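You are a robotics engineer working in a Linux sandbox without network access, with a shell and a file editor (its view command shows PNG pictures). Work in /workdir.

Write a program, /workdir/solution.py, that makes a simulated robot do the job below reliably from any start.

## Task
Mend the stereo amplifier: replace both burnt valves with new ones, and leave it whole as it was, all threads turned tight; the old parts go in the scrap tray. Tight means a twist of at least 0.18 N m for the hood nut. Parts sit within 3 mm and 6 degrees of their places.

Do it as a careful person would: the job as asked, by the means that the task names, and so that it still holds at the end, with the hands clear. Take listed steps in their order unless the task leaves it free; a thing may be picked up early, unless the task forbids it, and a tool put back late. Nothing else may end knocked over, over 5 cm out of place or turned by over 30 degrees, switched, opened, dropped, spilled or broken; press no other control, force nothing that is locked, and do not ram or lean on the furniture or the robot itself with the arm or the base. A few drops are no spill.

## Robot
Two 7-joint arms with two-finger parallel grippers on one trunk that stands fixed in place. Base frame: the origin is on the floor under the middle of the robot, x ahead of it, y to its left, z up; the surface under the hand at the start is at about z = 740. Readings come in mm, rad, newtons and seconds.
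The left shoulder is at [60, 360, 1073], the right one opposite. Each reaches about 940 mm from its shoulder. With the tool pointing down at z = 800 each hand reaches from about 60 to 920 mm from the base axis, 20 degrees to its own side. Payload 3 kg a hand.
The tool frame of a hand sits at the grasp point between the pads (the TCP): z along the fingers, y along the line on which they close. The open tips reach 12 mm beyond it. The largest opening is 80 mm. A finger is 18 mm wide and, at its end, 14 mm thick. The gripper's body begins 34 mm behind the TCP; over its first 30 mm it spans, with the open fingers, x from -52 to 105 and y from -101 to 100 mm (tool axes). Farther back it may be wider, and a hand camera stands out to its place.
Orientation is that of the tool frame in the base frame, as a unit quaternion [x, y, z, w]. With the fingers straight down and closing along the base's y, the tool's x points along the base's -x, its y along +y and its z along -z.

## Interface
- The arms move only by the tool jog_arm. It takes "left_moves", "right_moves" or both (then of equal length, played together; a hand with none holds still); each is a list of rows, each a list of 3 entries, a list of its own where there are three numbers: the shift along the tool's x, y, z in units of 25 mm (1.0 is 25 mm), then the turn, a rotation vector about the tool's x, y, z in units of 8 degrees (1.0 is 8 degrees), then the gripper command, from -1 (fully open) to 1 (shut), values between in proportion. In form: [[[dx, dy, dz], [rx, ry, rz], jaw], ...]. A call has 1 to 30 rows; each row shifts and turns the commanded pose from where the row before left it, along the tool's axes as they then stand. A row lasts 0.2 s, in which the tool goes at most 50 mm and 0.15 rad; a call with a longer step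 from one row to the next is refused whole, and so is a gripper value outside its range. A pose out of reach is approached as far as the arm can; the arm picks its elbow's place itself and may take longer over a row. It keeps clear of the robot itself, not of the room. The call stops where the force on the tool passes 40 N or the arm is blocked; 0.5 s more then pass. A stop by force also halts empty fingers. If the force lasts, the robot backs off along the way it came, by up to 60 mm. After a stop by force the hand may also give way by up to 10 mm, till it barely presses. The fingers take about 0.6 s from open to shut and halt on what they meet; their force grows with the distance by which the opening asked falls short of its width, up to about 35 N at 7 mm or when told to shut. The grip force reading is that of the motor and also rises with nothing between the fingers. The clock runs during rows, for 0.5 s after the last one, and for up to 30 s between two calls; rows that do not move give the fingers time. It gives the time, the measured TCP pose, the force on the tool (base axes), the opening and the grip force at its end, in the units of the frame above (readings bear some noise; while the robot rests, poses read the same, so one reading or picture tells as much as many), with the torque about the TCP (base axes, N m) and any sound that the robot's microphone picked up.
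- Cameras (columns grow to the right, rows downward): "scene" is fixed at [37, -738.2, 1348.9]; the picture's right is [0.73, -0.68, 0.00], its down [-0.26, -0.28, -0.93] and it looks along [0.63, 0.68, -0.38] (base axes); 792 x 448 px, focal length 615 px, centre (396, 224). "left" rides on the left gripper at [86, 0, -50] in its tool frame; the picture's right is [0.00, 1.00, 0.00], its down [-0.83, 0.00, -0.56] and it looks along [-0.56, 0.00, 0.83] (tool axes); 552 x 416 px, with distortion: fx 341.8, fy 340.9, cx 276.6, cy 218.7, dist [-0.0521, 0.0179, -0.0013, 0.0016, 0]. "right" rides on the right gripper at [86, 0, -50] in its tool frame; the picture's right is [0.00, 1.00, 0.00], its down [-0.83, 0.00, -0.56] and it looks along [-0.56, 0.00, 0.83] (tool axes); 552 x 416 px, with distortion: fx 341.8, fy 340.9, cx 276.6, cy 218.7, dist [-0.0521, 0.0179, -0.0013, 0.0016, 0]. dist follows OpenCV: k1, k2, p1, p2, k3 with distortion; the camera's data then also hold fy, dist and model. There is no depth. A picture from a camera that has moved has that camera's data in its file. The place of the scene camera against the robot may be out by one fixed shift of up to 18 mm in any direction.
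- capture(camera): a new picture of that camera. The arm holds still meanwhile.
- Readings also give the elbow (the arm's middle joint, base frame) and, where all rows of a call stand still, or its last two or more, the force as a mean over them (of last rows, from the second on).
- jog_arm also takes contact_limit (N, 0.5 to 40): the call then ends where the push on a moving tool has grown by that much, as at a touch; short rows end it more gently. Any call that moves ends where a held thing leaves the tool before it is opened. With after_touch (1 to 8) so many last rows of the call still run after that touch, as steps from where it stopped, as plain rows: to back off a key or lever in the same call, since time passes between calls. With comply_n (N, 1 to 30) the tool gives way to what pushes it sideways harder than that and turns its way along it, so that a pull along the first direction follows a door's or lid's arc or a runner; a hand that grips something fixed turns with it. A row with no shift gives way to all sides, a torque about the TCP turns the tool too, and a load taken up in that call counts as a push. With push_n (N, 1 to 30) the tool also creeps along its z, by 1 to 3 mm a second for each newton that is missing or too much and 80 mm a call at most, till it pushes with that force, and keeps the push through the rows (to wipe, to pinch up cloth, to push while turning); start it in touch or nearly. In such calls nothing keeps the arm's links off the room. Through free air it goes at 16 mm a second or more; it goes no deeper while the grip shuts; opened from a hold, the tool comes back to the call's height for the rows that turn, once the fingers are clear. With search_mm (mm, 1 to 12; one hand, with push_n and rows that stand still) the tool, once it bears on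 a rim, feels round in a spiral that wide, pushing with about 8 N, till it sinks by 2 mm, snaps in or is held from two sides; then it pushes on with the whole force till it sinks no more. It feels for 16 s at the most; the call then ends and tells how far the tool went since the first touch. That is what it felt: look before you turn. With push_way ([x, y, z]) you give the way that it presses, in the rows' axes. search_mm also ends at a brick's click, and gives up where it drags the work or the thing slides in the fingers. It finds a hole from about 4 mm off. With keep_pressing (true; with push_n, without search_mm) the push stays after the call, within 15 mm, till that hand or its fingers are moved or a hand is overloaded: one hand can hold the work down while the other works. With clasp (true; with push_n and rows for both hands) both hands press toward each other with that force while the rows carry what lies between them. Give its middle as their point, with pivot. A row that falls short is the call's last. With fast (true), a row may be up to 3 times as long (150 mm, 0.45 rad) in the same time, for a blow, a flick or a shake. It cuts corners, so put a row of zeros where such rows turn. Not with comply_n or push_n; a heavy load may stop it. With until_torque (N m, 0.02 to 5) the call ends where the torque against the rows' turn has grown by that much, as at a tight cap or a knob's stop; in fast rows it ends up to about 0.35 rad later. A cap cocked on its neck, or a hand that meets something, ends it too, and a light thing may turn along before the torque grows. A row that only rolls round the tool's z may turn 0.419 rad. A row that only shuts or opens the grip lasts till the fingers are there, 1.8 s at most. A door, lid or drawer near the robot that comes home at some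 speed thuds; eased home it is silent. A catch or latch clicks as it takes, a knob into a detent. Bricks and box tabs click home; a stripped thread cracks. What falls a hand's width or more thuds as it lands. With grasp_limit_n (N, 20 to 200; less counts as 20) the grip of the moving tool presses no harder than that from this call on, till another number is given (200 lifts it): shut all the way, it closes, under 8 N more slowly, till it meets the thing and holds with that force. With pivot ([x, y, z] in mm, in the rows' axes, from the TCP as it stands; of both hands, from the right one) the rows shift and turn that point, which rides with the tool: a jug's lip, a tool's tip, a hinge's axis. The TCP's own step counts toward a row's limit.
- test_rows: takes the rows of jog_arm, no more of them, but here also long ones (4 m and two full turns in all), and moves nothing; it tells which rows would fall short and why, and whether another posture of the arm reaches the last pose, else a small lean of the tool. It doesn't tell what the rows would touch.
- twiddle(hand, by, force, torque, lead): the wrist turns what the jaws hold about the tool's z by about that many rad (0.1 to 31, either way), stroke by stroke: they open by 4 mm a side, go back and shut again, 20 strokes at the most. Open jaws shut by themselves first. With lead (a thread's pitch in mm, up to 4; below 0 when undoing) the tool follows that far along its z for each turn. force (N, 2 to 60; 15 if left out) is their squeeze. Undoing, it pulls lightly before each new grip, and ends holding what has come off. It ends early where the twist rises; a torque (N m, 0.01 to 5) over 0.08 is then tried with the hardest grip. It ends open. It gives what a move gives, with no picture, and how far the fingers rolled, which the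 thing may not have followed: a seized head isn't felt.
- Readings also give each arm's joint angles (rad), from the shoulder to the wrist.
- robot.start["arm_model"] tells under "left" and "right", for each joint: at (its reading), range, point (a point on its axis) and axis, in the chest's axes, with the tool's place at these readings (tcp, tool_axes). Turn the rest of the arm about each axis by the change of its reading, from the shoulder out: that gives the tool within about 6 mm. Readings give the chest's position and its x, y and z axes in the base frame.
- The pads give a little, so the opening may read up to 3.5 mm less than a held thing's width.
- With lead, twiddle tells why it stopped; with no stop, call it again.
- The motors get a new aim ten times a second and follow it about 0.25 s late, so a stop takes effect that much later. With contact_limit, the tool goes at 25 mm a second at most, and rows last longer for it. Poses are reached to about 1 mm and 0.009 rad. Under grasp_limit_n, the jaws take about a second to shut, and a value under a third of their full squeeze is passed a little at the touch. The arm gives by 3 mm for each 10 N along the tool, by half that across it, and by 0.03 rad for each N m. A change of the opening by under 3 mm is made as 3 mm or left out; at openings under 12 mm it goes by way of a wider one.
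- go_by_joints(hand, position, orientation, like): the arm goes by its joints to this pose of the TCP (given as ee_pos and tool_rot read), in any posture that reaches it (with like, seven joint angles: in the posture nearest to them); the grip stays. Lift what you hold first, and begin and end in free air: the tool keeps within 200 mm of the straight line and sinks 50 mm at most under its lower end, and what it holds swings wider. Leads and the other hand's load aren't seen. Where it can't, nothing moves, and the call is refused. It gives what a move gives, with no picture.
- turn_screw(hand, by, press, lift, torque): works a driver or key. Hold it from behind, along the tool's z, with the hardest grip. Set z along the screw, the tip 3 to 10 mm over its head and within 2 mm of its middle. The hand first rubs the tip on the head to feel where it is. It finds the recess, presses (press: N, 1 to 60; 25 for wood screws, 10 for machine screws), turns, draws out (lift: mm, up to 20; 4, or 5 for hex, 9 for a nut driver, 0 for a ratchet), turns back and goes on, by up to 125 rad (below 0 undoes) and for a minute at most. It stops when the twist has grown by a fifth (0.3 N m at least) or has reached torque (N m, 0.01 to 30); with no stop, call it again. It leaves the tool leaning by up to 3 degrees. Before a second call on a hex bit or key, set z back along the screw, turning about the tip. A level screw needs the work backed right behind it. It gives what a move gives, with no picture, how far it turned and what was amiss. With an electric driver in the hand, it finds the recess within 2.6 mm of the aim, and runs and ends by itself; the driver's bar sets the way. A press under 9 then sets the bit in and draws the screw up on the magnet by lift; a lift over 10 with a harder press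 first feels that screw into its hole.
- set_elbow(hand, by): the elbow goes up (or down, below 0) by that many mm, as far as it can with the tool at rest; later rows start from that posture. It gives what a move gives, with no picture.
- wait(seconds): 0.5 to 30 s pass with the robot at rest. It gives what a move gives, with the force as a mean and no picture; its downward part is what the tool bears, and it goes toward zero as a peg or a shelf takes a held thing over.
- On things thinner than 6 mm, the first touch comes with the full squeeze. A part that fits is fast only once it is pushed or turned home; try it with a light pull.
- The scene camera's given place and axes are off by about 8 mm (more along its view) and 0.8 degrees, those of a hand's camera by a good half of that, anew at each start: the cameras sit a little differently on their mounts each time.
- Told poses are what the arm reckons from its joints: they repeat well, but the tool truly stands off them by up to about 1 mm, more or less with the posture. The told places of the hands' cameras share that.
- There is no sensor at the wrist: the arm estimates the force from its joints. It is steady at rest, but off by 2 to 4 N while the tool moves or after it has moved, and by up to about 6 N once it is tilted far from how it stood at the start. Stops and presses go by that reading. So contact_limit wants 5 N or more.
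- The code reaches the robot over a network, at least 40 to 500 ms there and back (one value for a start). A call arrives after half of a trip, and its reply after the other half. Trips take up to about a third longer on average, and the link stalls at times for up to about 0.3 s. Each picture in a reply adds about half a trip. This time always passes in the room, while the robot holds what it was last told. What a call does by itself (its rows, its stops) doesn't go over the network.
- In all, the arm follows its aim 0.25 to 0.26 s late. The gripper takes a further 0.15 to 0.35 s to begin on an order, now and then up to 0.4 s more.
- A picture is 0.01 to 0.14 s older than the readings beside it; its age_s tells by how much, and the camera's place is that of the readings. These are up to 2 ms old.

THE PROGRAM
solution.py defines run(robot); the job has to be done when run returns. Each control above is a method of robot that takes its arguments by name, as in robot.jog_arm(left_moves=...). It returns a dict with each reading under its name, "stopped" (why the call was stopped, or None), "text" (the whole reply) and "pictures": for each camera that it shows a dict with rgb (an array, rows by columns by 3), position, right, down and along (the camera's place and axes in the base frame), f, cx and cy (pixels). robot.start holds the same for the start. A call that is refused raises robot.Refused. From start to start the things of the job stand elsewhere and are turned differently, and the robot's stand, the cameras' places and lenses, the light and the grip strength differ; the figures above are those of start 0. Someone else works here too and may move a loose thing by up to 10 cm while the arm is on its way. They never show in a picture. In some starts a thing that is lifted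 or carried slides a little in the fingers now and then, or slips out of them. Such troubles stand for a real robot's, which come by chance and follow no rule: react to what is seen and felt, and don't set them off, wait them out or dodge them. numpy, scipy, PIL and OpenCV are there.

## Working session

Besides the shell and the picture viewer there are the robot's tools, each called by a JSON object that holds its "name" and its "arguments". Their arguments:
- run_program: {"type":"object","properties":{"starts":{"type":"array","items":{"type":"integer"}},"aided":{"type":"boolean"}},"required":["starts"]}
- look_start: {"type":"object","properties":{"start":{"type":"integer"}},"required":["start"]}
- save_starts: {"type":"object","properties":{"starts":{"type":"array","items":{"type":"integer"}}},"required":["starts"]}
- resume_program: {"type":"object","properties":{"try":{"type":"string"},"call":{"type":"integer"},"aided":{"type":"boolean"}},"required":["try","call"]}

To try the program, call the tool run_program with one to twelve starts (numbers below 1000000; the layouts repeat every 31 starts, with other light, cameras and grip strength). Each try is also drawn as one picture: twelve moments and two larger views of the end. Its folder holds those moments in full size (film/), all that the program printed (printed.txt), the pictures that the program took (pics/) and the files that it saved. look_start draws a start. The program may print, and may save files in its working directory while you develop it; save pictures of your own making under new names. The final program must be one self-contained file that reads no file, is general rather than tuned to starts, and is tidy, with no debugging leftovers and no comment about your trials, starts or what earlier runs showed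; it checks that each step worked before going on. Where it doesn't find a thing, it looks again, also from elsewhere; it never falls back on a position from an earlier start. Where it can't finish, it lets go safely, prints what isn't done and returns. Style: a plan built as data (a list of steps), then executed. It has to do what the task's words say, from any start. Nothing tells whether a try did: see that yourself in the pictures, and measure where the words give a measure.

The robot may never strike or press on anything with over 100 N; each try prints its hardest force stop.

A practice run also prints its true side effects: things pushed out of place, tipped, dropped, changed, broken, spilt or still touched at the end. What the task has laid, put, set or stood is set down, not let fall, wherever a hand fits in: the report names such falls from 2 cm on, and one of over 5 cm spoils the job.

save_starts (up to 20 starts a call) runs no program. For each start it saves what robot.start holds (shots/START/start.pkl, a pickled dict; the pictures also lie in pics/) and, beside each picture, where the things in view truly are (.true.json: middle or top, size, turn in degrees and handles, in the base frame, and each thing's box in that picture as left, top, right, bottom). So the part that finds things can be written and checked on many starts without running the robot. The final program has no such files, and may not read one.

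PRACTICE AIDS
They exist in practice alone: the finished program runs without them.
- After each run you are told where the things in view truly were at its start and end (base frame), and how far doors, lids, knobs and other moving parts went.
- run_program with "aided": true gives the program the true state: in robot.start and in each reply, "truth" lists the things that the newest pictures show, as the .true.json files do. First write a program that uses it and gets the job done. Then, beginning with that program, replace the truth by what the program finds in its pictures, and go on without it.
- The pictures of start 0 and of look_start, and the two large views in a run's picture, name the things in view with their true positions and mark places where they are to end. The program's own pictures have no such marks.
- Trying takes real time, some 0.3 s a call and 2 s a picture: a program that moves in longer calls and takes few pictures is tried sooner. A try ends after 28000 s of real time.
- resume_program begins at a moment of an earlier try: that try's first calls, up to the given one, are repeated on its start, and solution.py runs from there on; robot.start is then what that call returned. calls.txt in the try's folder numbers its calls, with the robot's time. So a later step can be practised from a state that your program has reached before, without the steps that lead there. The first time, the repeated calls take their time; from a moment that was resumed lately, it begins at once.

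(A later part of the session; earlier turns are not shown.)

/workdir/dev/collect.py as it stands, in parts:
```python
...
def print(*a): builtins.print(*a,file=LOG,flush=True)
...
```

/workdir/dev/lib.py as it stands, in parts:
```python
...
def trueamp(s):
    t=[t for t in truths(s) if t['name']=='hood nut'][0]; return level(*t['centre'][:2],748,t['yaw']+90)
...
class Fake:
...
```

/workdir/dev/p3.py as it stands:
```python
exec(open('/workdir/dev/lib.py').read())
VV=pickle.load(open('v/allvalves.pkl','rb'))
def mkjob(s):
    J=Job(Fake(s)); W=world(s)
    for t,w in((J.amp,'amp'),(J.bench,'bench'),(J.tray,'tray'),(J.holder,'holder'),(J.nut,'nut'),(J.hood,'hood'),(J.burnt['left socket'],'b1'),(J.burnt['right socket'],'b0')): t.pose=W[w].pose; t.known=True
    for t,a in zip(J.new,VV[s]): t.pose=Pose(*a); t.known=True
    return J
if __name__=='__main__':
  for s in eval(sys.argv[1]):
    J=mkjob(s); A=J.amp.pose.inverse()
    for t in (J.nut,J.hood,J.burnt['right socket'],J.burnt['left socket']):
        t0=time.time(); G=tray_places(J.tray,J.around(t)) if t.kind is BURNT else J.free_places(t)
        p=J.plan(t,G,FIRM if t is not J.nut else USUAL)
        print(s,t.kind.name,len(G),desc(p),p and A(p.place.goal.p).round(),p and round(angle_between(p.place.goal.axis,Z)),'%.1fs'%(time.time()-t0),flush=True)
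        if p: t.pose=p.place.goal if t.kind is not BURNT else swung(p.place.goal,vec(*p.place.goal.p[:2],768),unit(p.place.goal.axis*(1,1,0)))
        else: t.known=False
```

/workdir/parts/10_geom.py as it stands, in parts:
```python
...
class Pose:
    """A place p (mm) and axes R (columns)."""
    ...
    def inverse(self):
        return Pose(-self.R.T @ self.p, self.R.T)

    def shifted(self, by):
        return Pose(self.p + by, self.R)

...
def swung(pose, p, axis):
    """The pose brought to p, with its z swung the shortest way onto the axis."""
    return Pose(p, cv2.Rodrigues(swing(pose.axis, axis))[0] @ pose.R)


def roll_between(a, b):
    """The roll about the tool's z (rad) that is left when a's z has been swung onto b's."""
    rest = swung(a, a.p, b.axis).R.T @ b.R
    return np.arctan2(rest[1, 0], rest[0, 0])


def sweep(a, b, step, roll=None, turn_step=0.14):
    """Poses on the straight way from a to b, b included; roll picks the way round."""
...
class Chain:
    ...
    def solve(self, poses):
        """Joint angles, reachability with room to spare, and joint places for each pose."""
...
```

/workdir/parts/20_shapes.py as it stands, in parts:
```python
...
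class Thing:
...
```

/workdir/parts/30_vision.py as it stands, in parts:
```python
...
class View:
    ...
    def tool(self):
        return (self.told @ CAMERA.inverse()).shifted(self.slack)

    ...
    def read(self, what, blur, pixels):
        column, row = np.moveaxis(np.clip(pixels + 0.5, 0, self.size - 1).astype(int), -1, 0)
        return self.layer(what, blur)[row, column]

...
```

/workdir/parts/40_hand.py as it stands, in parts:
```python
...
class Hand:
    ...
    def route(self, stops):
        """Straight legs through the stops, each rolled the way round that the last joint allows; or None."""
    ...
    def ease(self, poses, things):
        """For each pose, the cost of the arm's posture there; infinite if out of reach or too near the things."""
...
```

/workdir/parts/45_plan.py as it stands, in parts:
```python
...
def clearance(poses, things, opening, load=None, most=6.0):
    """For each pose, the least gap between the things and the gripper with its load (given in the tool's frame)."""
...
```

```bash
cd /workdir && cat parts/60_steps.py; cat lib.py; cat p3.py p4.py
```

```text
# ---------------------------------------------------------------- handling things

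RESTING = vec(5, 5, 1.2, 2, 2, 7)            # how far a resting thing may be from where it was seen: mm, degrees
SEATED = vec(2.5, 2.5, 2.5, 2.5, 2.5, 2.5)
STEADY = vec(2, 2, 0.7, 0, 0, 0.7)
IN_HAND = vec(4, 0.3, 4, 0.7, 8, 0.7)        # in the tool's frame


class Job(Workshop):
    def plan(self, thing, goals, rank, limit=25, hands=None):
        """The cheapest way for either hand to bring the thing to a goal; or None."""
        plans = [plan_move(hand, thing, goals, grasps(thing.kind, rank), self.obstacles(hand, thing), limit)
                 for hand in hands or self.hands]
        return min(filter(None, plans), key=lambda plan: plan.cost + 0.7 * plan.hand.parked, default=None)

    def free_places(self, thing):
        return free_places(thing, self.bench, self.around(thing), thing.kind in (NEW, BURNT))

    def plan_halt(self, thing, goals):
        """A move to a place on the mat from which the thing can be taken on to a goal; failing that, to any."""
        places, plans = self.free_places(thing), []
        for hand in self.hands:
            if plan_move(hand, thing, [(thing.pose, 0)], grasps(thing.kind, MAKESHIFT), self.obstacles(hand, thing)):
                near = [(a, cost) for a, cost in places if np.linalg.norm((a.p - hand.chain.shoulder)[:2]) < 790]
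                halts = sum((plan_halts(h, thing.kind, near, goals, self.obstacles(h, thing)) for h in self.hands), [])
                plans.append(self.plan(thing, halts, MAKESHIFT, hands=[hand]))
        return min(filter(None, plans), key=lambda plan: plan.cost, default=None) or self.plan(thing, places, MAKESHIFT)

    def approach(self, hand, thing, pick):
        """Looks at the thing from close by and sets the fingers round it; False if it has moved too far for that."""
        self.calibrate(hand)
        grasp, things = pick.goal.inverse() @ pick.tool, self.obstacles(hand, thing)
        width, was = pick.grasp.width, thing.pose
        self.travel(hand, pick.tool @ Pose(-STAND_OFF * Z))
        hand.grip(width + 22)
        if not self.track(thing, [hand.look()], SEATED if thing in self.fitted.values() else RESTING):
            thing.known = False
            return False
        tool = thing.pose @ grasp
        room = {play: clearance([tool, tool @ Pose(-15 * Z)], things, width + play).min() for play in (22, 14, 9, 5)}
        if thing.off(was)[0] > 8 or thing.off(was)[1] > 8 or room[5] < -0.7:
            return False
        hand.opening = width + next((play for play in room if room[play] > min(3, room[5] - 0.5)), 5)
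        hand.follow([tool @ Pose(-STAND_OFF * Z)] * 3)
        stopped = hand.move(tool, 6, contact_limit=8)
        if stopped and apart(hand.pose, tool)[0] > 3:
            self.back_off(hand, -hand.aim.axis)
            raise Trouble(f"the fingers met something on their way to the {thing.kind.name}")
        return True

    def lift(self, hand, thing, width):
        """Shuts the fingers on the thing and lifts it."""
        hand.grip(0)
        if not width - 4.5 < hand.width < width + 5:
            hand.grip(width + 10)
            self.back_off(hand, -hand.aim.axis)
            raise Trouble(f"the fingers did not close on the {thing.kind.name}")
        held = hand.pose.inverse() @ thing.pose
        held = swung(held, held.p * (1, 0, 1), unit(held.axis * (1, 0, 1)))
        hand.load, hand.hold = thing, Grasp(held.inverse(), hand.width, 0)
        self.fitted = {seat_: part for seat_, part in self.fitted.items() if part is not thing}
        self.back_off(hand, Z)

    def fetch(self, thing, goals, rank=FIRM):
        """Gets the thing into a hand, in a grip that suits one of the goals; gives the hand and that stance."""
        for _ in range(8):
            if not thing.known:
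                self.find(thing)
            direct = self.plan(thing, goals(), rank, 6 if thing.kind is NEW else 25)
            plan = direct or self.plan_halt(thing, goals())
            if not plan:
                break
            if self.approach(plan.hand, thing, plan.pick):
                self.lift(plan.hand, thing, plan.pick.grasp.width)
                if direct:
                    return plan.hand, plan.place
                self.lay_down(plan.hand, plan.place)
        raise Trouble(f"no grip on the {thing.kind.name} was found")

    def hover(self, hand, place, height, base=None):
        """Holds the load over its goal and looks at both; gives the tool's pose that puts it there."""
        thing, goal = hand.load, place.goal
        self.travel(hand, place.tool.shifted(height * Z))
        view = hand.look()
        if self.track(thing, [view], IN_HAND, hand.pose):
            hand.hold = hand.hold._replace(tool=thing.pose.inverse() @ hand.pose)
        elif base is self.amp:
            raise Trouble(f"the {thing.kind.name} is not clearly seen in the hand")
        if base:
            was = base.pose
            if not self.track(base, [view], STEADY if base is self.amp else RESTING * (1, 1, 0.5, 0, 0, 0.5)):
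                base.known = False
                raise Trouble(f"the {base.kind.name} is not where it was")
            goal = base.pose @ was.inverse() @ goal
        tool = (swung(thing.pose, goal.p, goal.axis) if thing.kind.turned else goal) @ hand.hold.tool
        if apart(tool, place.tool)[1] > 20 or clearance([tool], self.obstacles(hand), hand.width)[0] < -2:
            raise Trouble(f"the {thing.kind.name} has slid too far in the fingers")
        hand.move(tool.shifted(height * Z), 10)
        return tool

    def release(self, hand):
        """Opens the fingers as far as there is room, and draws them back."""
        width, things = hand.width, self.obstacles(hand)
        hand.let_go(width + next((play for play in (16, 10) if clearance([hand.aim], things, width + play)[0] > 2), 6))
        self.back_off(hand, -hand.aim.axis)

    def lay_down(self, hand, place, base=None):
        """Lowers the load till it touches, and lets go."""
        thing = hand.load
        try:
            tool = self.hover(hand, place, 30, base)
        except Trouble:
            if base or not hand.load or apart(hand.pose, place.tool.shifted(30 * Z))[0] > 5:
                raise
            tool = place.tool
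        hand.move(tool.shifted(-5 * Z), 3, contact_limit=5)
        hand.move(hand.pose.shifted(0.5 * Z), 3)
        self.release(hand)
        view = hand.look()
        thing.known = self.track(thing, [view], RESTING) or self.spot(thing, [view], thing.pose.p, 70)

    def recover(self):
        """After a mishap: sets down whatever is still held, and opens the fingers."""
        for hand in self.hands:
            hand.aim = hand.pose
            if hand.load:
                thing = hand.load
                places = self.free_places(thing)
                if thing.kind in (NEW, BURNT):
                    places = [(toppled(a, tilt), cost + (92 - tilt) / 15) for a, cost in places for tilt in (92, 70, 50)]
                hand.move(hand.aim.shifted(30 * Z), 8)
                for place in stances(hand, thing.kind, places, [hand.hold], self.obstacles(hand)):
                    self.lay_down(hand, place)
                    break
            elif hand.width < 20:
                hand.grip(40)

    # ------------------------------------------------------------ the steps of the job

    def find_amplifier(self):
        pictures = self.robot.start["pictures"]
        views = [View(pictures["scene"])] + [View(pictures[h.name], h.mount, h.width) for h in self.hands]
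        poses = search(AMP, views, area(200, 1000, -800, 800, MAT_HEIGHT + 48, 12), UPRIGHT, HABITS[AMP].jitter)
        if not poses:
            raise Trouble("the amplifier is nowhere to be seen")
        self.amp.pose, self.amp.known = poses[0], True
        for name, part in self.fitted.items():
            part.pose, part.known = self.seat(name), True
        self.first_views = views
        self.find_bench(views)
        self.calibrate(self.nearest_hands(self.amp.pose((0, 100, 0)))[0])

    def find_bench(self, views):
        middles = self.amp.pose(area(-100, 130, -260, 260, 0, 10))
        self.bench.pose = hone(BENCH, views, middles, np.tile(self.amp.pose.R, (len(middles), 1, 1)),
                               vec(6, 6, 0, 0, 0, 0.5))[0]
        self.bench.known = True

    def survey(self, side):
        """Looks over one end of the mat for the loose things."""
        point = self.bench.pose((0, 260 * side, 10))
        views = self.views_over(point)
        self.find_bench(self.first_views + views)
        self.first_views += views
        for thing in (self.tray, self.holder, *self.new):
            if not thing.known:
                self.spot(thing, views, point, 190)

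    def check_loose_things(self):
        for thing in (self.tray, *self.new):
            if not thing.known:
                self.find(thing)

    def at_nut(self):
        """Sets the fingers round the nut on its post; gives the hand."""
        for _ in range(3):
            plan = self.plan(self.nut, [(self.nut.pose, 0)], USUAL)
            if plan and self.approach(plan.hand, self.nut, plan.pick):
                return plan.hand
            self.nut.known = True
        raise Trouble("the nut is not seen on its post")

    def unscrew_nut(self):
        for _ in range(4):
            if self.nut not in self.fitted.values():
                break
            hand = self.at_nut()
            if "come off" in hand.twiddle(-31):
                self.nut.pose = Pose(hand.pose((0, 0, 7.5)))
                self.lift(hand, self.nut, 26)
                self.recover()
            else:
                self.back_off(hand, Z)
                self.nut.pose = self.nut.pose.shifted(hand.reply["fingers rolled"] / (2 * np.pi) * Z)
        if self.nut in self.fitted.values():
            raise Trouble("the nut does not come off")

    def take_off_hood(self):
        if self.hood in self.fitted.values():
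            self.lay_down(*self.fetch(self.hood, lambda: self.free_places(self.hood)))

    def in_tray(self, thing):
        middle = self.tray.pose.inverse()(thing.pose.p)
        return thing.known and (abs(middle[:2]) < TRAY.high[:2] - 12).all() and middle[2] < 45

    def scrap(self, socket):
        valve = self.burnt[socket]
        for thing in (self.tray, valve):
            if not thing.known:
                self.find(thing)
        if not self.in_tray(valve):
            self.lay_down(*self.fetch(valve, lambda: tray_places(self.tray, self.around(valve))), self.tray)
            if not valve.known:
                self.find(valve)
        if not self.in_tray(valve):
            raise Trouble("the burnt valve is not in the tray")

    def check_seat(self, hand, thing, name):
        """Looks whether the thing that was just let go sits in its seat."""
        view = hand.look()
        thing.known = self.track(thing, [view], SEATED)
        shift, twist = thing.off(self.seat(name))
        if not thing.known or shift > 2.8 or twist > 5:
            raise Trouble(f"the {thing.kind.name} does not sit in its place")
        self.fitted[name] = thing

    def plug_in(self, socket):
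        spare = [valve for valve in self.new if valve not in self.fitted.values()]
        def goals():
            return [(self.seat(socket), 0)]
        def effort(valve):
            plan = valve.known and (self.plan(valve, goals(), FIRM, 6) or self.plan_halt(valve, goals()))
            return plan.cost if plan else np.inf
        valve = min(spare, key=effort) if len(spare) > 1 else spare[0]
        hand, place = self.fetch(valve, goals)
        for _ in range(3):
            tool = self.hover(hand, place, 28, self.amp)
            hand.move(tool.shifted(15 * Z), 4, contact_limit=6)
            hand.press(22, 4)
            if "snap" in hand.reply.get("heard", "") or valve.off(self.seat(socket))[0] < 3:
                self.release(hand)
                return self.check_seat(hand, valve, socket)
            hand.move(tool.shifted(28 * Z), 6)
            place = place._replace(goal=self.seat(socket), tool=tool)
        raise Trouble("the valve does not go into its socket")

    def lower_on_post(self, thing, name, rest):
        """Brings the thing down over the post till it stands that far above its seat; gives the hand, still shut."""
        hand, place = self.fetch(thing, lambda: [(self.seat(name).shifted(rest * Z), 0)], USUAL)
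        for _ in range(3):
            tool = self.hover(hand, place, 24, self.amp)
            hand.move(tool.shifted(-3 * Z), 3, contact_limit=5)
            if hand.pose.p[2] > tool.p[2] + 3:
                hand.press(8, 3)
            if hand.pose.p[2] < tool.p[2] + 3:
                return hand
            hand.move(tool.shifted(24 * Z), 6)
            place = place._replace(goal=self.seat(name).shifted(rest * Z), tool=tool)
        raise Trouble(f"the {thing.kind.name} does not go over the post")

    def put_on_hood(self):
        hand = self.lower_on_post(self.hood, "hood", 0)
        self.release(hand)
        self.check_seat(hand, self.hood, "hood")

    def screw_on_nut(self):
        hand = None if self.nut in self.fitted.values() else self.lower_on_post(self.nut, "hood nut", 6)
        self.fitted["hood nut"] = self.nut
        for by in (12, 31, 31, 31):
            hand = hand or self.at_nut()
            stopped = hand.twiddle(by, torque=0.3)
            self.nut.pose = self.nut.pose.shifted(-hand.reply["fingers rolled"] / (2 * np.pi) * Z)
            self.back_off(hand, Z)
            if "torque asked" in stopped:
                return self.check_seat(hand, self.nut, "hood nut")
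            hand = None
        raise Trouble("the nut does not get tight")

    def withdraw(self):
        for hand in sorted(self.hands, key=lambda hand: hand.parked):
            self.park(hand)


PLAN = [("find the amplifier", Job.find_amplifier),
        ("look over the left end of the mat", Job.survey, 1),
        ("look over the right end of the mat", Job.survey, -1),
        ("find the scrap tray and the new valves", Job.check_loose_things),
        ("unscrew the hood nut and set it aside", Job.unscrew_nut),
        ("take off the hood and set it aside", Job.take_off_hood),
        ("put the right burnt valve in the scrap tray", Job.scrap, "right socket"),
        ("put the left burnt valve in the scrap tray", Job.scrap, "left socket"),
        ("plug a new valve into the right socket", Job.plug_in, "right socket"),
        ("plug a new valve into the left socket", Job.plug_in, "left socket"),
        ("put the hood back on", Job.put_on_hood),
        ("screw the hood nut on tight", Job.screw_on_nut),
        ("take the hands clear", Job.withdraw)]
ATTEMPTS = 5


def attempt(job, what, action, *args):
    """Does a step, tidying up and trying anew after each mishap; tells whether it got done."""
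    for n in range(ATTEMPTS):
        try:
            if n:
                job.recover()
            action(job, *args)
            return True
        except (Trouble, job.robot.Refused) as trouble:
            print(f"While trying to {what}: {trouble}.")
    return False


def run(robot):
    job = Job(robot)
    for n, step in enumerate(PLAN):
        if not attempt(job, *step):
            attempt(job, "let go and take the hands clear", lambda job: (job.recover(), job.withdraw()))
            print("Not done: " + "; ".join(what for what, *_ in PLAN[n:]) + ".")
            return
    print("The amplifier is mended.")cat: lib.py: No such file or directory
cat: p3.py: No such file or directory
cat: p4.py: No such file or directory
```

```bash
cd /workdir/dev && ls && cat lib.py; cat p3.py p4.py; cat ../solution.py | head -50
```

```text
base.py
collect.py
e1.py
e10.py
e2.py
e3.py
e4.py
e5.py
e6.py
e7.py
e8.py
e9.py
fit0.py
lib.py
mont.py
mot.py
p1.py
p2.py
p3.py
p4.py
t1.py
t10.py
t11.py
t12.py
t2.py
t3.py
t4.py
t5.py
t6.py
t7.py
t8.py
t9.py
tl.py
import glob,pickle,time,json,sys,os
for f in sorted(glob.glob('/workdir/parts/*.py')): exec(compile(open(f).read().replace('        self.low = (self.solids','        self.groups = list(edges); self.low = (self.solids'),f,'exec'))
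np.set_printoptions(precision=2, suppress=True, linewidth=170)
def level(x,y,z,yaw): return Pose((x,y,z),turn(Z,yaw))
def along(p,axis): return swung(Pose(),p,unit(axis))
def loadv(f,mount=Pose()):
    d=pickle.load(open(f,'rb')); p=d['pic']; r=d['read']
    h=min(('left','right'),key=lambda h:np.linalg.norm(np.array(r.get(h+'_ee_pos',(1e4,0,0)))-p['position']))
    v=View(p,mount,r.get(h+'_width',80.0)); v.truth=r.get('truth'); v.name=f; return v
def truths(s):
    T={}
    for c in ('scene','left','right'):
        for t in json.load(open(f'/workdir/shots/{s%31}/pics/000_{c}.true.json'))['things']: T[(t['name'],tuple(t.get('centre',t.get('top'))))]=t
    return list(T.values())
def trueamp(s):
    t=[t for t in truths(s) if t['name']=='hood nut'][0]; return level(*t['centre'][:2],748,t['yaw']+90)
def world(s):
    A=trueamp(s); T=lambda k,*p:Thing(k,A@Pose(p))
    return dict(amp=T(AMP,0,0,0),hood=T(HOOD,0,0,125),nut=T(NUT,0,0,133),b0=T(BURNT,0,-42,86),b1=T(BURNT,0,42,86),bench=T(BENCH,55,0,0),wall=T(SIDE_WALL,55,0,0),back=T(BACK,55,0,0),tray=T(TRAY,25,-280,0),holder=T(HOLDER,15,260,0))
def six(P): return np.r_[P.p,np.degrees(Rotation.from_matrix(P.R).as_rotvec())]
def draw(v,things,S=1,fing=True,others=None):
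    im=np.clip(np.exp(v.image)-20,0,255)[...,::-1].astype(np.uint8); im=cv2.resize(im,None,fx=S,fy=S,interpolation=cv2.INTER_CUBIC)
    L=[outline(t,v,things if others is None else others) for t in things]+([outline(Thing(v.fingers,v.tool),v,None)] if fing and v.fingers else [])
    for P,_ in L:
        for p in v.project(P)[0]: cv2.circle(im,tuple(np.round(((p+.5)*S-.5)*8).astype(int)),8,(255,255,0),-1,cv2.LINE_AA,3)
    return im
def sheet(ims,cols,out='/workdir/v/a.png'):
    H=max(i.shape[0] for i in ims);W=max(i.shape[1] for i in ims)
    ims=[cv2.copyMakeBorder(i,0,H-i.shape[0],0,W-i.shape[1],0) for i in ims]
    while len(ims)%cols: ims.append(ims[0]*0)
    cv2.imwrite(out,np.vstack([np.hstack(ims[i:i+cols]) for i in range(0,len(ims),cols)]))

SETS=[(14,31,'r'),(14,31,'l'),(14,32,'r'),(14,32,'l'),(14,49,'r')]+[(15,s,h) for s in(39,45,60,58) for h in 'rl']
def views(r,s,h,mount=Pose()): return [loadv(f,mount) for f in sorted(glob.glob(f'/workdir/runs/{r:03d}_start{s}/{h}[0-9]*.pkl'),key=lambda f:(len(f),f))]
def calibrated():
    C=pickle.load(open('/workdir/v/cal.pkl','rb')); out={}
    for k in SETS:
        V=views(*k)
        for v,(p,R,sl) in zip(V,C[k]): v.mount=Pose(p,R); v.slack=sl
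        out[k]=V
    return out
def groupfit(name,data,reach=8,ringy=True):
    """data: list of (view, thing, others); fits a displacement for each edge group"""
    n=len(data[0][1].kind.groups)
    for g in range(n):
        Js,Os,Ss=[],[],[]
        for v,t,others in data:
            E=t.kind.groups[g]; k=Kind('g',t.kind.solids,[E],turned=t.kind.turned)
            P,T=outline(Thing(k,t.pose),v,others)
            if not len(P): continue
            px,_,loc=v.project(P); N=v.across(loc,T); flat=N*v.focal/loc[:,2:]
            pull=np.c_[flat,-np.sum(flat*loc[:,:2],1)/loc[:,2]]@v.camera.R.T@t.pose.R
            L=t.pose.inverse()(P); c=np.zeros(3) if t.kind.turned else E[:,:3].mean(0); rad=unit((L-c)*(1,1,0)+1e-9)
            isring=np.ptp(E[:,3:6],axis=0).max()>0.5 or t.kind.turned
            Js.append(np.c_[pull*((0,0,1) if t.kind.turned else 1),np.sum(pull*rad,1)*isring]); o,s=v.steps(px,N,reach); Os.append(o); Ss.append(s)
        if not Js: continue
        J,O,S=map(np.concatenate,(Js,Os,Ss)); x=np.zeros(4)
        for blur in np.geomspace(reach/2,.7,25):
            l=S*np.exp(-.5*((O-(J@x)[:,None])/blur)**2); w=l.sum(1)/(l.sum(1)+.25); tg=(l*O).sum(1)/(l.sum(1)+1e-9)
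            H=J.T@(w[:,None]*J)+np.eye(4)*w.sum()*.003; x=np.linalg.solve(H,J.T@(w*tg))
        sup=(S*(abs(O-(J@x)[:,None])<1.2)).max(1).mean(); E=data[0][1].kind.groups[g]
        print(name,g,'at',E[:,:3].mean(0).round(1),'d',x,'n',len(J),'sup %.2f'%sup)
class Fake:
    def __init__(s,n): s.start=pickle.load(open(f'/workdir/shots/{n%31}/start.pkl','rb'))
def desc(p):
    if not p: return 'none'
    g=p.pick.grasp.tool; lean=np.degrees(np.arctan2(g.axis[0],-g.axis[2])); back=-g.p[0]/g.axis[0] if abs(g.axis[0])>.01 else 0
    q=p.hand.chain.solve([p.pick.tool,p.place.tool])[0]
    return f'{p.hand.name[0]} {p.cost:.1f} (pick {p.pick.cost:.1f}) lean {lean:.0f} z {(g.p+back*g.axis)[2]:.0f} back {back:.0f} side {np.degrees(np.arcsin(p.pick.tool.R[2,1])):.0f} q567 {q[0,4:].round(1)} {q[1,4:].round(1)}'
def idle(h): return Thing(IDLE_ARM,Pose((380,-h.side*400,1080),DOWN))
def bestp(ps): return min([p for p in ps if p],key=lambda p:p.cost,default=None)
exec(open('/workdir/dev/lib.py').read())
VV=pickle.load(open('v/allvalves.pkl','rb'))
def mkjob(s):
    J=Job(Fake(s)); W=world(s)
    for t,w in((J.amp,'amp'),(J.bench,'bench'),(J.tray,'tray'),(J.holder,'holder'),(J.nut,'nut'),(J.hood,'hood'),(J.burnt['left socket'],'b1'),(J.burnt['right socket'],'b0')): t.pose=W[w].pose; t.known=True
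    for t,a in zip(J.new,VV[s]): t.pose=Pose(*a); t.known=True
    return J
if __name__=='__main__':
  for s in eval(sys.argv[1]):
    J=mkjob(s); A=J.amp.pose.inverse()
    for t in (J.nut,J.hood,J.burnt['right socket'],J.burnt['left socket']):
        t0=time.time(); G=tray_places(J.tray,J.around(t)) if t.kind is BURNT else J.free_places(t)
        p=J.plan(t,G,FIRM if t is not J.nut else USUAL)
        print(s,t.kind.name,len(G),desc(p),p and A(p.place.goal.p).round(),p and round(angle_between(p.place.goal.axis,Z)),'%.1fs'%(time.time()-t0),flush=True)
        if p: t.pose=p.place.goal if t.kind is not BURNT else swung(p.place.goal,vec(*p.place.goal.p[:2],768),unit(p.place.goal.axis*(1,1,0)))
        else: t.known=False
__name__='x'
exec(open('/workdir/dev/p3.py').read())
class Refused(Exception): pass
Fake.Refused=Refused
def follow(self,poses,**o):
    self.parked=False; self.aim=self.pose=poses[-1]; STAT['rows']+=len(poses)
    if 'contact_limit' in o and self.load and poses[-1].p[2]<poses[0].p[2] and self.load.kind is not NEW: pass
    self.width=self.opening if self.opening else {NUT:26,HOOD:44}.get(STAT['thing'].kind,28)
    if self.load: self.load.pose=self.pose@self.hold.tool.inverse()
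    return ''
Hand.follow=follow; Hand.reaches=lambda s,p:True; Hand.look=lambda s:None
def tw(self,by,**o):
    self.reply={'fingers rolled':0}; self.load=None
    return 'come off' if by<0 else 'torque asked'
Hand.twiddle=tw
def press(self,f,s): self.reply={'heard':'snap'}; self.follow([self.aim.shifted(-15*Z)])
Hand.press=press
def track(self,thing,views,spread,frame=None):
    if frame is None and thing.kind in(NEW,BURNT) and thing.pose.p[2]<790 and spread is RESTING and STAT.get('laid') is thing:
        thing.pose=swung(thing.pose,vec(*thing.pose.p[:2],768 if thing.kind is BURNT else 763.5),unit(thing.pose.axis*(1,1,0))); STAT['laid']=None
    elif frame is None and STAT.get('laid') is thing: thing.pose=thing.pose.shifted(4.5*Z); STAT['laid']=None
    return True
Job.track=track
def cal(self,h):
    if not h.calibrated:
        h.calibrated=True; n=len(self.views_of(h,self.amp.pose((0,0,90)),240,3))
        if n<3: OUT.append(f'cal {h.name} {n}')
Job.calibrate=cal
def cs(self,h,t,n): t.pose=self.seat(n); self.fitted[n]=t
Job.check_seat=cs
def cp(self,h,goal,things): OUT.append(f'POSTURE {h.name} {h.aim.p.round()} {goal.p.round()}'); h.aim=h.pose=Pose(vec(*goal.p[:2],1048),goal.R)
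Job.change_posture=cp
_ap=Job.approach
def ap(self,h,t,pick):
    STAT['thing']=t; g=pick.grasp.tool; lean=np.degrees(np.arctan2(g.axis[0],-g.axis[2]))
    r=_ap(self,h,t,pick); OUT.append(f'{t.kind.name[:3]}:{h.name[0]}{lean:.0f}/{pick.cost:.1f}'+('' if r else '!')); return r
Job.approach=ap
_ld=Job.lay_down
def ld(self,h,place,base=None):
    STAT['laid']=h.load; OUT.append(f'>{self.amp.pose.inverse()(place.goal.p)[:2].round().astype(int).tolist()}{place.cost:.1f}'); _ld(self,h,place,base)
Job.lay_down=ld
for s in eval(sys.argv[1]):
    J=mkjob(s); OUT=[]; STAT={'rows':0}; t=time.time()
    for side in(1,-1):
        n=len(J.views_over(J.bench.pose((0,260*side,10))))
        if n<2: OUT.append(f'survey {side} {n}')
    for step in PLAN[4:]:
        try: step[1](J,*step[2:])
        except Trouble as e: OUT.append(f'TROUBLE {step[0]}: {e}'); break
    print(s,STAT['rows'],'%.0fs'%(time.time()-t),*OUT,flush=True)
from functools import cache, cached_property

import cv2
import numpy as np
from scipy.spatial.transform import Rotation


# ---------------------------------------------------------------- geometry

X, Y, Z = np.eye(3)
DOWN = np.diag([-1.0, 1.0, -1.0])          # fingers down, closing along y


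def vec(*values):
    return np.array(values, float)


def unit(v):
    return v / np.linalg.norm(v, axis=-1, keepdims=True)


def turn(axis, degrees):
    return Rotation.from_rotvec(np.radians(degrees) * np.asarray(axis, float)).as_matrix()


def angle_between(a, b):
    return np.degrees(np.arccos(np.clip(np.dot(unit(a), unit(b)), -1, 1)))


def swing(a, b):
    """Rotation vector of the shortest turn from direction a to direction b."""
    axis = np.cross(a, b)
    size = np.linalg.norm(axis)
    return axis / size * np.arctan2(size, np.dot(a, b)) if size > 1e-9 else np.zeros(3)


class Pose:
    """A place p (mm) and axes R (columns)."""

    def __init__(self, p=(0, 0, 0), R=np.eye(3)):
        self.p, self.R = np.array(p, float), np.array(R, float)

    def __matmul__(self, other):
        return Pose(self.p + self.R @ other.p, self.R @ other.R)

    def __call__(self, points):
        return np.asarray(points, float) @ self.R.T + self.p

    def inverse(self):
        return Pose(-self.R.T @ self.p, self.R.T)
```

View /workdir/start0/pics/000_scene.png

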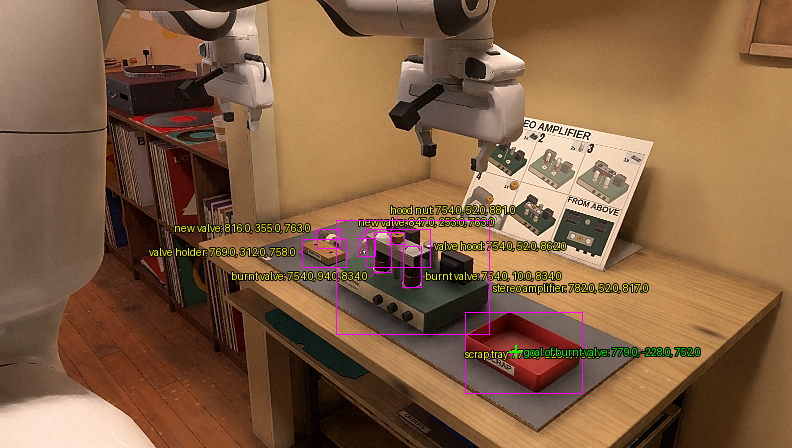

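```bash
cd /workdir && export OMP_NUM_THREADS=1 && cat > dev/p5.py <<'EOF'
src=open('/workdir/dev/p4.py').read()
head,tail=src.split("for s in eval(sys.argv[1]):")
exec(head)
_way=Job.way
def way(self,hand,goal,things):
    r=_way(self,hand,goal,things)
    if r is None:
        start=hand.aim
        print('NO WAY',hand.name,'start',start.p,start.axis,'goal',goal.p,goal.axis,'q',hand.chain.solve([start,goal])[0],'ease',hand.ease([start,goal],things))
        load = hand.load and Thing(hand.load.kind, hand.hold.tool.inverse())
        ends = clearance([start, goal], things, hand.width, load, 15.0)
        choices = [[start, goal]]
        for upright in (False, True):
            for rise in (0, 40, 90, 150, 220):
                up, over = (a.shifted((max(start.p[2], goal.p[2]) + rise - a.p[2]) * Z) for a in (start, goal))
                choices.append([start, up, *[swung(a, a.p, -Z) for a in (up, over) if upright], over, goal])
        for stops in choices:
            poses=hand.route(stops)
            if not poses:
                why=[]
                for a,b in zip(stops,stops[1:]):
                    short=roll_between(a,b); w=[]
                    for roll in (short, short - np.sign(short) * 2 * np.pi):
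                        leg=sweep(a,b,30,roll); q,reached,_=hand.chain.solve([a]+leg)
                        w.append((int((~reached).sum()),round(abs(np.diff(q,axis=0)).max(),1),int(abs(np.diff(q,axis=0)).max(0).argmax())))
                    why.append(w)
                print('  route',why); continue
            from_ends = np.linalg.norm(np.array([a.p for a in poses])[:, None] - [start.p, goal.p], axis=2)
            need = np.minimum((ends + 0.15 * from_ends).min(1) - 2, 14)
            print('  clear',[t.kind.name for t in things if not (clearance(poses,[t],hand.width,load,15.)>need).all()],'ease',[t.kind.name for t in things if not np.isfinite(hand.ease(poses[1:],[t])).all()])
    return r
Job.way=way
exec("for s in eval(sys.argv[1]):"+tail)
EOF
(timeout 500 python dev/p5.py '[4,9]' > v/o1.txt 2>&1 &) ; timeout 500 python dev/p5.py '[2,19]' > v/o2.txt 2>&1; sleep 5; cut -c1-260 v/o1.txt v/o2.txt | head -120
```

```text
NO WAY right start [ 661.   -464.    835.37] [-0.57 -0.   -0.82] goal [584.3  214.77 810.07] [ 0.52 -0.3  -0.8 ] q [[-0.12  0.87 -0.04  1.32 -0.06  1.55 -0.13]
 [ 0.96  1.09 -0.02  1.09 -0.75  1.03 -1.24]] ease [0.   0.17]
  clear ['amplifier'] ease []
  clear ['amplifier'] ease ['idle arm']
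  clear ['amplifier'] ease ['idle arm']
  clear [] ease ['idle arm']
  clear ['idle arm'] ease ['idle arm']
  clear ['idle arm'] ease ['idle arm']
  clear ['amplifier'] ease ['idle arm']
  clear ['amplifier'] ease ['idle arm']
  clear ['idle arm'] ease ['idle arm']
  clear ['idle arm'] ease ['idle arm']
  route [[(0, np.float64(0.1), 5), (6, np.float64(6.1), 6)], [(0, np.float64(0.2), 3), (6, np.float64(6.1), 6)], [(1, np.float64(0.3), 3), (6, np.float64(6.1), 6)], [(1, np.float64(0.1), 4), (7, np.float64(6.1), 6)], [(0, np.float64(0.1), 1), (6, np.float64(6.
NO WAY right start [ 584.3   214.77 1048.  ] [ 0.52 -0.3  -0.8 ] goal [584.3  214.77 810.07] [ 0.52 -0.3  -0.8 ] q [[ 0.95  0.79  0.04  1.04 -0.7   1.33 -1.46]
 [ 0.96  1.09 -0.02  1.09 -0.75  1.03 -1.24]] ease [ inf 0.17]
  clear ['idle arm'] ease ['idle arm']
  clear ['idle arm'] ease ['idle arm']
  clear ['idle arm'] ease ['idle arm']
  clear ['idle arm'] ease ['idle arm']
  route [[(2, np.float64(0.1), 3), (20, np.float64(6.2), 6)], [(2, np.float64(0.0), 6), (46, np.float64(6.1), 6)], [(2, np.float64(0.1), 3), (12, np.float64(6.1), 6)]]
  route [[(5, np.float64(0.2), 1), (24, np.float64(6.1), 6)], [(2, np.float64(0.0), 1), (46, np.float64(6.1), 6)], [(5, np.float64(0.2), 1), (17, np.float64(6.1), 6)]]
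  clear ['idle arm'] ease ['idle arm']
  route [[(0, np.float64(0.0), 3), (6, np.float64(6.1), 6)], [(2, np.float64(0.1), 4), (20, np.float64(6.2), 6)], [(2, np.float64(0.0), 6), (46, np.float64(6.1), 6)], [(2, np.float64(0.1), 4), (21, np.float64(6.1), 6)], [(0, np.float64(0.1), 3), (6, np.float64
  route [[(0, np.float64(0.1), 3), (7, np.float64(6.1), 6)], [(5, np.float64(0.1), 4), (39, np.float64(6.2), 6)], [(2, np.float64(0.0), 6), (46, np.float64(6.1), 6)], [(5, np.float64(0.1), 4), (39, np.float64(6.1), 6)], [(0, np.float64(0.1), 3), (6, np.float64
  route [[(2, np.float64(0.1), 3), (20, np.float64(6.2), 6)], [(6, np.float64(2.7), 2), (47, np.float64(6.1), 6)], [(2, np.float64(0.0), 6), (46, np.float64(5.9), 6)], [(6, np.float64(2.7), 2), (47, np.float64(6.1), 6)], [(2, np.float64(0.1), 3), (12, np.float
  route [[(5, np.float64(0.2), 1), (24, np.float64(6.1), 6)], [(6, np.float64(2.5), 4), (47, np.float64(5.5), 6)], [(2, np.float64(0.0), 5), (46, np.float64(6.1), 6)], [(6, np.float64(2.5), 4), (47, np.float64(5.7), 6)], [(5, np.float64(0.2), 1), (17, np.float
4 498 70s nut:r0/0.1 >[159, -192]0.7 hoo:r0/0.0 >[175, -336]1.7 bur:r45/0.5 >[24, -256]2.1 bur:r15/0.2 >[15, -316]3.4 POSTURE right [ 661. -464.  835.] [584. 215. 810.] TROUBLE plug a new valve into the right socket: the right hand did not get to its goal: the
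NO WAY right start [496.7  366.98 821.33] [ 0.66  0.24 -0.71] goal [555.41 -42.45 870.83] [-0.35  0.61 -0.71] q [[ 1.13  1.14 -0.11  1.08 -0.96  0.51 -1.61]
 [ 0.23  0.51  0.16  1.97  0.86  1.01 -2.31]] ease [0.28 0.22]
  clear ['amplifier'] ease []
  clear ['amplifier'] ease ['idle arm']
  clear ['amplifier', 'idle arm'] ease ['idle arm']
  clear ['idle arm'] ease ['idle arm']
  clear ['idle arm'] ease ['idle arm']
  clear ['idle arm'] ease ['idle arm']
  route [[(0, np.float64(0.1), 1), (6, np.float64(6.1), 6)], [(3, np.float64(0.3), 5), (18, np.float64(6.2), 6)], [(2, np.float64(0.3), 3), (11, np.float64(6.1), 6)], [(0, np.float64(0.2), 4), (6, np.float64(6.1), 6)], [(0, np.float64(0.0), 6), (6, np.float64(
  route [[(0, np.float64(0.1), 1), (6, np.float64(6.1), 6)], [(3, np.float64(0.4), 5), (18, np.float64(6.2), 6)], [(3, np.float64(0.4), 1), (12, np.float64(6.1), 6)], [(0, np.float64(0.2), 4), (6, np.float64(6.1), 6)], [(0, np.float64(0.0), 1), (6, np.float64(
  route [[(0, np.float64(0.1), 1), (7, np.float64(6.1), 6)], [(3, np.float64(0.4), 5), (20, np.float64(6.2), 6)], [(3, np.float64(0.3), 3), (12, np.float64(6.1), 6)], [(0, np.float64(0.2), 4), (6, np.float64(6.1), 6)], [(0, np.float64(0.1), 1), (6, np.float64(
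  route [[(0, np.float64(0.1), 1), (6, np.float64(6.1), 6)], [(3, np.float64(2.8), 2), (23, np.float64(6.1), 6)], [(3, np.float64(2.9), 2), (12, np.float64(6.1), 6)], [(0, np.float64(0.2), 4), (5, np.float64(6.1), 6)], [(0, np.float64(0.1), 1), (6, np.float64(
  route [[(0, np.float64(0.1), 1), (7, np.float64(6.2), 6)], [(4, np.float64(2.8), 2), (28, np.float64(6.1), 6)], [(4, np.float64(2.9), 2), (13, np.float64(6.1), 6)], [(0, np.float64(0.1), 4), (6, np.float64(6.1), 6)], [(0, np.float64(0.1), 1), (5, np.float64(
2 1037 59s nut:r0/0.1 >[159, -192]0.7 hoo:r0/0.0 >[175, -336]1.7 bur:r45/0.6 >[24, -304]2.2 bur:r15/0.2 >[21, -256]3.0 new:l-105/0.4 >[-49, 368]3.2 new:r45/1.0 POSTURE right [497. 367. 821.] [555. -42. 871.] new:l90/6.6 >[127, 240]9.0 new:l45/1.2 hoo:r0/0.8 nu
NO WAY left start [ 380.  400. 1080.] [ 0.  0. -1.] goal [670.64 333.26 804.24] [-0.7  -0.23 -0.68] q [[-0.1  -0.73 -0.02  2.71 -0.02  1.17 -0.11]
 [-0.05  1.13  0.03  0.98  0.19  1.83  0.26]] ease [0.   0.08]
  clear ['wall'] ease []
  route [[(0, np.float64(0.0), 0), (0, np.float64(0.0), 0)], [(1, np.float64(0.4), 3), (7, np.float64(6.2), 6)], [(2, np.float64(0.1), 3), (11, np.float64(6.1), 6)]]
  route [[(0, np.float64(0.1), 5), (0, np.float64(0.1), 5)], [(1, np.float64(0.4), 1), (9, np.float64(6.2), 6)], [(3, np.float64(0.1), 5), (16, np.float64(6.1), 6)]]
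  route [[(0, np.float64(0.1), 5), (0, np.float64(0.1), 5)], [(2, np.float64(2.8), 2), (11, np.float64(6.2), 6)], [(5, np.float64(3.2), 4), (18, np.float64(6.1), 6)]]
  route [[(0, np.float64(0.1), 3), (0, np.float64(0.1), 3)], [(2, np.float64(3.4), 6), (15, np.float64(6.2), 6)], [(7, np.float64(2.6), 4), (19, np.float64(6.2), 6)]]
  route [[(0, np.float64(0.1), 3), (0, np.float64(0.1), 3)], [(3, np.float64(3.8), 6), (19, np.float64(6.2), 6)], [(9, np.float64(2.6), 4), (23, np.float64(5.1), 6)]]
  route [[(0, np.float64(0.0), 0), (0, np.float64(0.0), 0)], [(0, np.float64(0.0), 0), (0, np.float64(0.0), 0)], [(0, np.float64(0.1), 3), (6, np.float64(6.1), 6)], [(1, np.float64(0.3), 5), (10, np.float64(6.1), 6)], [(2, np.float64(0.1), 3), (11, np.float64(
  route [[(0, np.float64(0.1), 5), (0, np.float64(0.1), 5)], [(0, np.float64(0.0), 0), (0, np.float64(0.0), 0)], [(0, np.float64(0.1), 3), (6, np.float64(6.1), 6)], [(1, np.float64(0.3), 3), (15, np.float64(6.1), 6)], [(3, np.float64(0.1), 5), (16, np.float64(
  route [[(0, np.float64(0.1), 5), (0, np.float64(0.1), 5)], [(0, np.float64(0.0), 0), (0, np.float64(0.0), 0)], [(0, np.float64(0.1), 3), (6, np.float64(6.1), 6)], [(2, np.float64(2.6), 2), (20, np.float64(6.1), 6)], [(5, np.float64(3.2), 4), (18, np.float64(
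  route [[(0, np.float64(0.1), 3), (0, np.float64(0.1), 3)], [(0, np.float64(0.0), 0), (0, np.float64(0.0), 0)], [(0, np.float64(0.1), 3), (6, np.float64(6.1), 6)], [(4, np.float64(2.7), 6), (30, np.float64(6.1), 6)], [(7, np.float64(2.6), 4), (19, np.float64(
  route [[(0, np.float64(0.1), 3), (0, np.float64(0.1), 3)], [(0, np.float64(0.0), 0), (0, np.float64(0.0), 0)], [(0, np.float64(0.2), 3), (6, np.float64(6.1), 6)], [(5, np.float64(2.7), 2), (36, np.float64(6.2), 6)], [(9, np.float64(2.6), 4), (23, np.float64(
19 928 47s nut:r0/0.1 >[159, -192]0.7 hoo:r0/0.0 >[175, -336]1.7 bur:r45/0.5 >[24, -304]2.1 bur:r15/0.5 >[15, -244]3.6 POSTURE left [ 380.  400. 1080.] [671. 333. 804.] new:l45/2.5 new:l-75/0.7 >[-65, 368]3.0 new:l45/1.1 hoo:r0/0.8 nut:r0/0.1
```

```bash
cd /workdir && export OMP_NUM_THREADS=1 && cat > dev/q1.py <<'EOF'
exec(open('/workdir/dev/lib.py').read())
for s in range(31):
    st=Fake(s).start; A=trueamp(s); B=A@Pose((55,0,0))
    print(s,A.p[:2].round(),round(A.yaw),'L',np.round(st['left_ee_pos']),'R',np.round(st['right_ee_pos']),'L in bench',B.inverse()(st['left_ee_pos']).round(),'berth in bench',B.inverse()((380,400,1080)).round(), np.round(st['chest position']))
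h=Hand(Fake(0),'left'); print(h.chain.limits)
EOF
python dev/q1.py; ls runs; ls runs/014_start31 | head -30
```

```text
0 [754.  52.] 0 L [ 604.  334. 1078.] R [ 650. -171. 1108.] L in bench [-205.  282.  330.] berth in bench [-429.  348.  332.] [   0.    0. 1073.]
1 [654. -98.] 0 L [ 627.  200. 1153.] R [ 549. -280. 1100.] L in bench [-82. 298. 405.] berth in bench [-329.  498.  332.] [   0.   -0. 1073.]
2 [554.   2.] 0 L [ 648.  246. 1087.] R [ 626. -272. 1172.] L in bench [ 39. 244. 339.] berth in bench [-229.  398.  332.] [  -0.   -0. 1073.]
3 [604.   2.] 0 L [ 637.  246. 1149.] R [ 580. -260. 1072.] L in bench [-22. 244. 401.] berth in bench [-279.  398.  332.] [   0.   -0. 1073.]
4 [ 604. -148.] 0 L [ 603.   93. 1156.] R [ 469. -337. 1138.] L in bench [-56. 241. 408.] berth in bench [-279.  548.  332.] [  -0.    0. 1073.]
5 [604.  52.] 0 L [ 570.  373. 1175.] R [ 650. -156. 1128.] L in bench [-89. 321. 427.] berth in bench [-279.  348.  332.] [  -0.    0. 1073.]
6 [654. -48.] 0 L [ 554.  193. 1152.] R [ 507. -248. 1170.] L in bench [-155.  241.  404.] berth in bench [-329.  448.  332.] [   0.   -0. 1073.]
7 [654. -48.] 0 L [ 515.  190. 1175.] R [ 485. -264. 1128.] L in bench [-194.  238.  427.] berth in bench [-329.  448.  332.] [  -0.   -0. 1073.]
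8 [704.   2.] 0 L [ 577.  305. 1152.] R [ 609. -196. 1128.] L in bench [-182.  303.  404.] berth in bench [-379.  398.  332.] [   0.   -0. 1073.]
9 [704.   2.] 0 L [ 548.  297. 1113.] R [ 504. -215. 1129.] L in bench [-211.  295.  365.] berth in bench [-379.  398.  332.] [   0.   -0. 1073.]
10 [704. -48.] 0 L [ 590.  174. 1071.] R [ 524. -207. 1091.] L in bench [-169.  222.  323.] berth in bench [-379.  448.  332.] [   0.   -0. 1073.]
11 [654. -48.] 0 L [ 621.  229. 1150.] R [ 466. -239. 1165.] L in bench [-88. 277. 402.] berth in bench [-329.  448.  332.] [   0.    0. 1073.]
12 [654.  52.] 0 L [ 504.  285. 1081.] R [ 648. -213. 1068.] L in bench [-205.  233.  333.] berth in bench [-329.  348.  332.] [  -0.    0. 1073.]
13 [504. -48.] 0 L [ 598.  237. 1071.] R [ 473. -236. 1101.] L in bench [ 39. 285. 323.] berth in bench [-179.  448.  332.] [   0.    0. 1073.]
14 [604.  52.] 0 L [ 604.  310. 1103.] R [ 559. -212. 1112.] L in bench [-55. 258. 355.] berth in bench [-279.  348.  332.] [  -0.    0. 1073.]
15 [654. -48.] 0 L [ 612.  286. 1172.] R [ 597. -280. 1154.] L in bench [-97. 334. 424.] berth in bench [-329.  448.  332.] [  -0.   -0. 1073.]
16 [454.   2.] 0 L [ 446.  257. 1090.] R [ 650. -154. 1148.] L in bench [-63. 255. 342.] berth in bench [-129.  398.  332.] [   0.   -0. 1073.]
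17 [704.  52.] 0 L [ 559.  313. 1138.] R [ 593. -143. 1165.] L in bench [-200.  261.  390.] berth in bench [-379.  348.  332.] [  -0.    0. 1073.]
18 [ 499. -426.] -45 L [ 485.  -16. 1142.] R [ 366. -411. 1106.] L in bench [-354.  280.  394.] berth in bench [-723.  500.  332.] [   0.   -0. 1073.]
19 [604. -48.] 0 L [ 652.  240. 1152.] R [ 501. -237. 1071.] L in bench [ -7. 288. 404.] berth in bench [-279.  448.  332.] [  -0.    0. 1073.]
20 [754.   2.] 0 L [ 486.  230. 1158.] R [ 476. -225. 1093.] L in bench [-323.  228.  410.] berth in bench [-429.  398.  332.] [  -0.   -0. 1073.]
21 [654. -48.] 0 L [ 533.  261. 1079.] R [ 627. -218. 1113.] L in bench [-176.  309.  331.] berth in bench [-329.  448.  332.] [   0.    0. 1073.]
22 [654.   2.] 0 L [ 549.  225. 1092.] R [ 498. -154. 1135.] L in bench [-160.  223.  344.] berth in bench [-329.  398.  332.] [  -0.   -0. 1073.]
23 [654.   2.] 0 L [ 612.  292. 1095.] R [ 558. -152. 1111.] L in bench [-97. 290. 347.] berth in bench [-329.  398.  332.] [  -0.    0. 1073.]
24 [704.  52.] 0 L [ 506.  244. 1086.] R [ 562. -184. 1174.] L in bench [-253.  192.  338.] berth in bench [-379.  348.  332.] [   0.    0. 1073.]
25 [704.   2.] 0 L [ 601.  334. 1102.] R [ 579. -168. 1172.] L in bench [-158.  332.  354.] berth in bench [-379.  398.  332.] [  -0.    0. 1073.]
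26 [754.  52.] 0 L [ 515.  286. 1072.] R [ 649. -227. 1121.] L in bench [-294.  234.  324.] berth in bench [-429.  348.  332.] [   0.    0. 1073.]
27 [504.  52.] 0 L [ 439.  322. 1126.] R [ 650.  -92. 1122.] L in bench [-120.  270.  378.] berth in bench [-179.  348.  332.] [   0.    0. 1073.]
28 [604. -48.] 0 L [ 570.  184. 1163.] R [ 538. -277. 1167.] L in bench [-89. 232. 415.] berth in bench [-279.  448.  332.] [   0.   -0. 1073.]
29 [604.  52.] 0 L [ 520.  302. 1140.] R [ 565. -114. 1137.] L in bench [-139.  250.  392.] berth in bench [-279.  348.  332.] [  -0.   -0. 1073.]
30 [ 704. -148.] 0 L [ 660.  123. 1121.] R [ 560. -325. 1071.] L in bench [-100.  271.  373.] berth in bench [-379.  548.  332.] [   0.   -0. 1073.]
[[-2.86  2.86]
 [-1.73  1.73]
 [-2.86  2.86]
 [ 0.1   3.04]
 [-2.86  2.86]
 [-0.58  3.12]
 [-3.65  2.08]]
003_start3
004_start3
005_start3
006_start3
007_start1
008_start3
009_start3
010_start3
011_start3
012_start3
013_start3
014_start31
014_start32
014_start39
014_start49
015_start39
015_start45
015_start58
015_start60
calls.txt
film
film.png
l0.pkl
l1.pkl
l2.pkl
l3.pkl
l4.pkl
l5.pkl
l6.pkl
l7.pkl
pics
printed.txt
r0.pkl
r1.pkl
r2.pkl
r3.pkl
r4.pkl
r5.pkl
solution.py
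start.pkl
```

```bash
cd /workdir && python -c "
import cv2,numpy as np
ims=[cv2.imread(f'shots/{s}/pics/000_scene.png') for s in (4,16,18,27,13,30)]
cv2.imwrite('v/a.png',np.vstack([np.hstack(ims[i:i+2]) for i in (0,2,4)]))"
```

```text
(no output)
```

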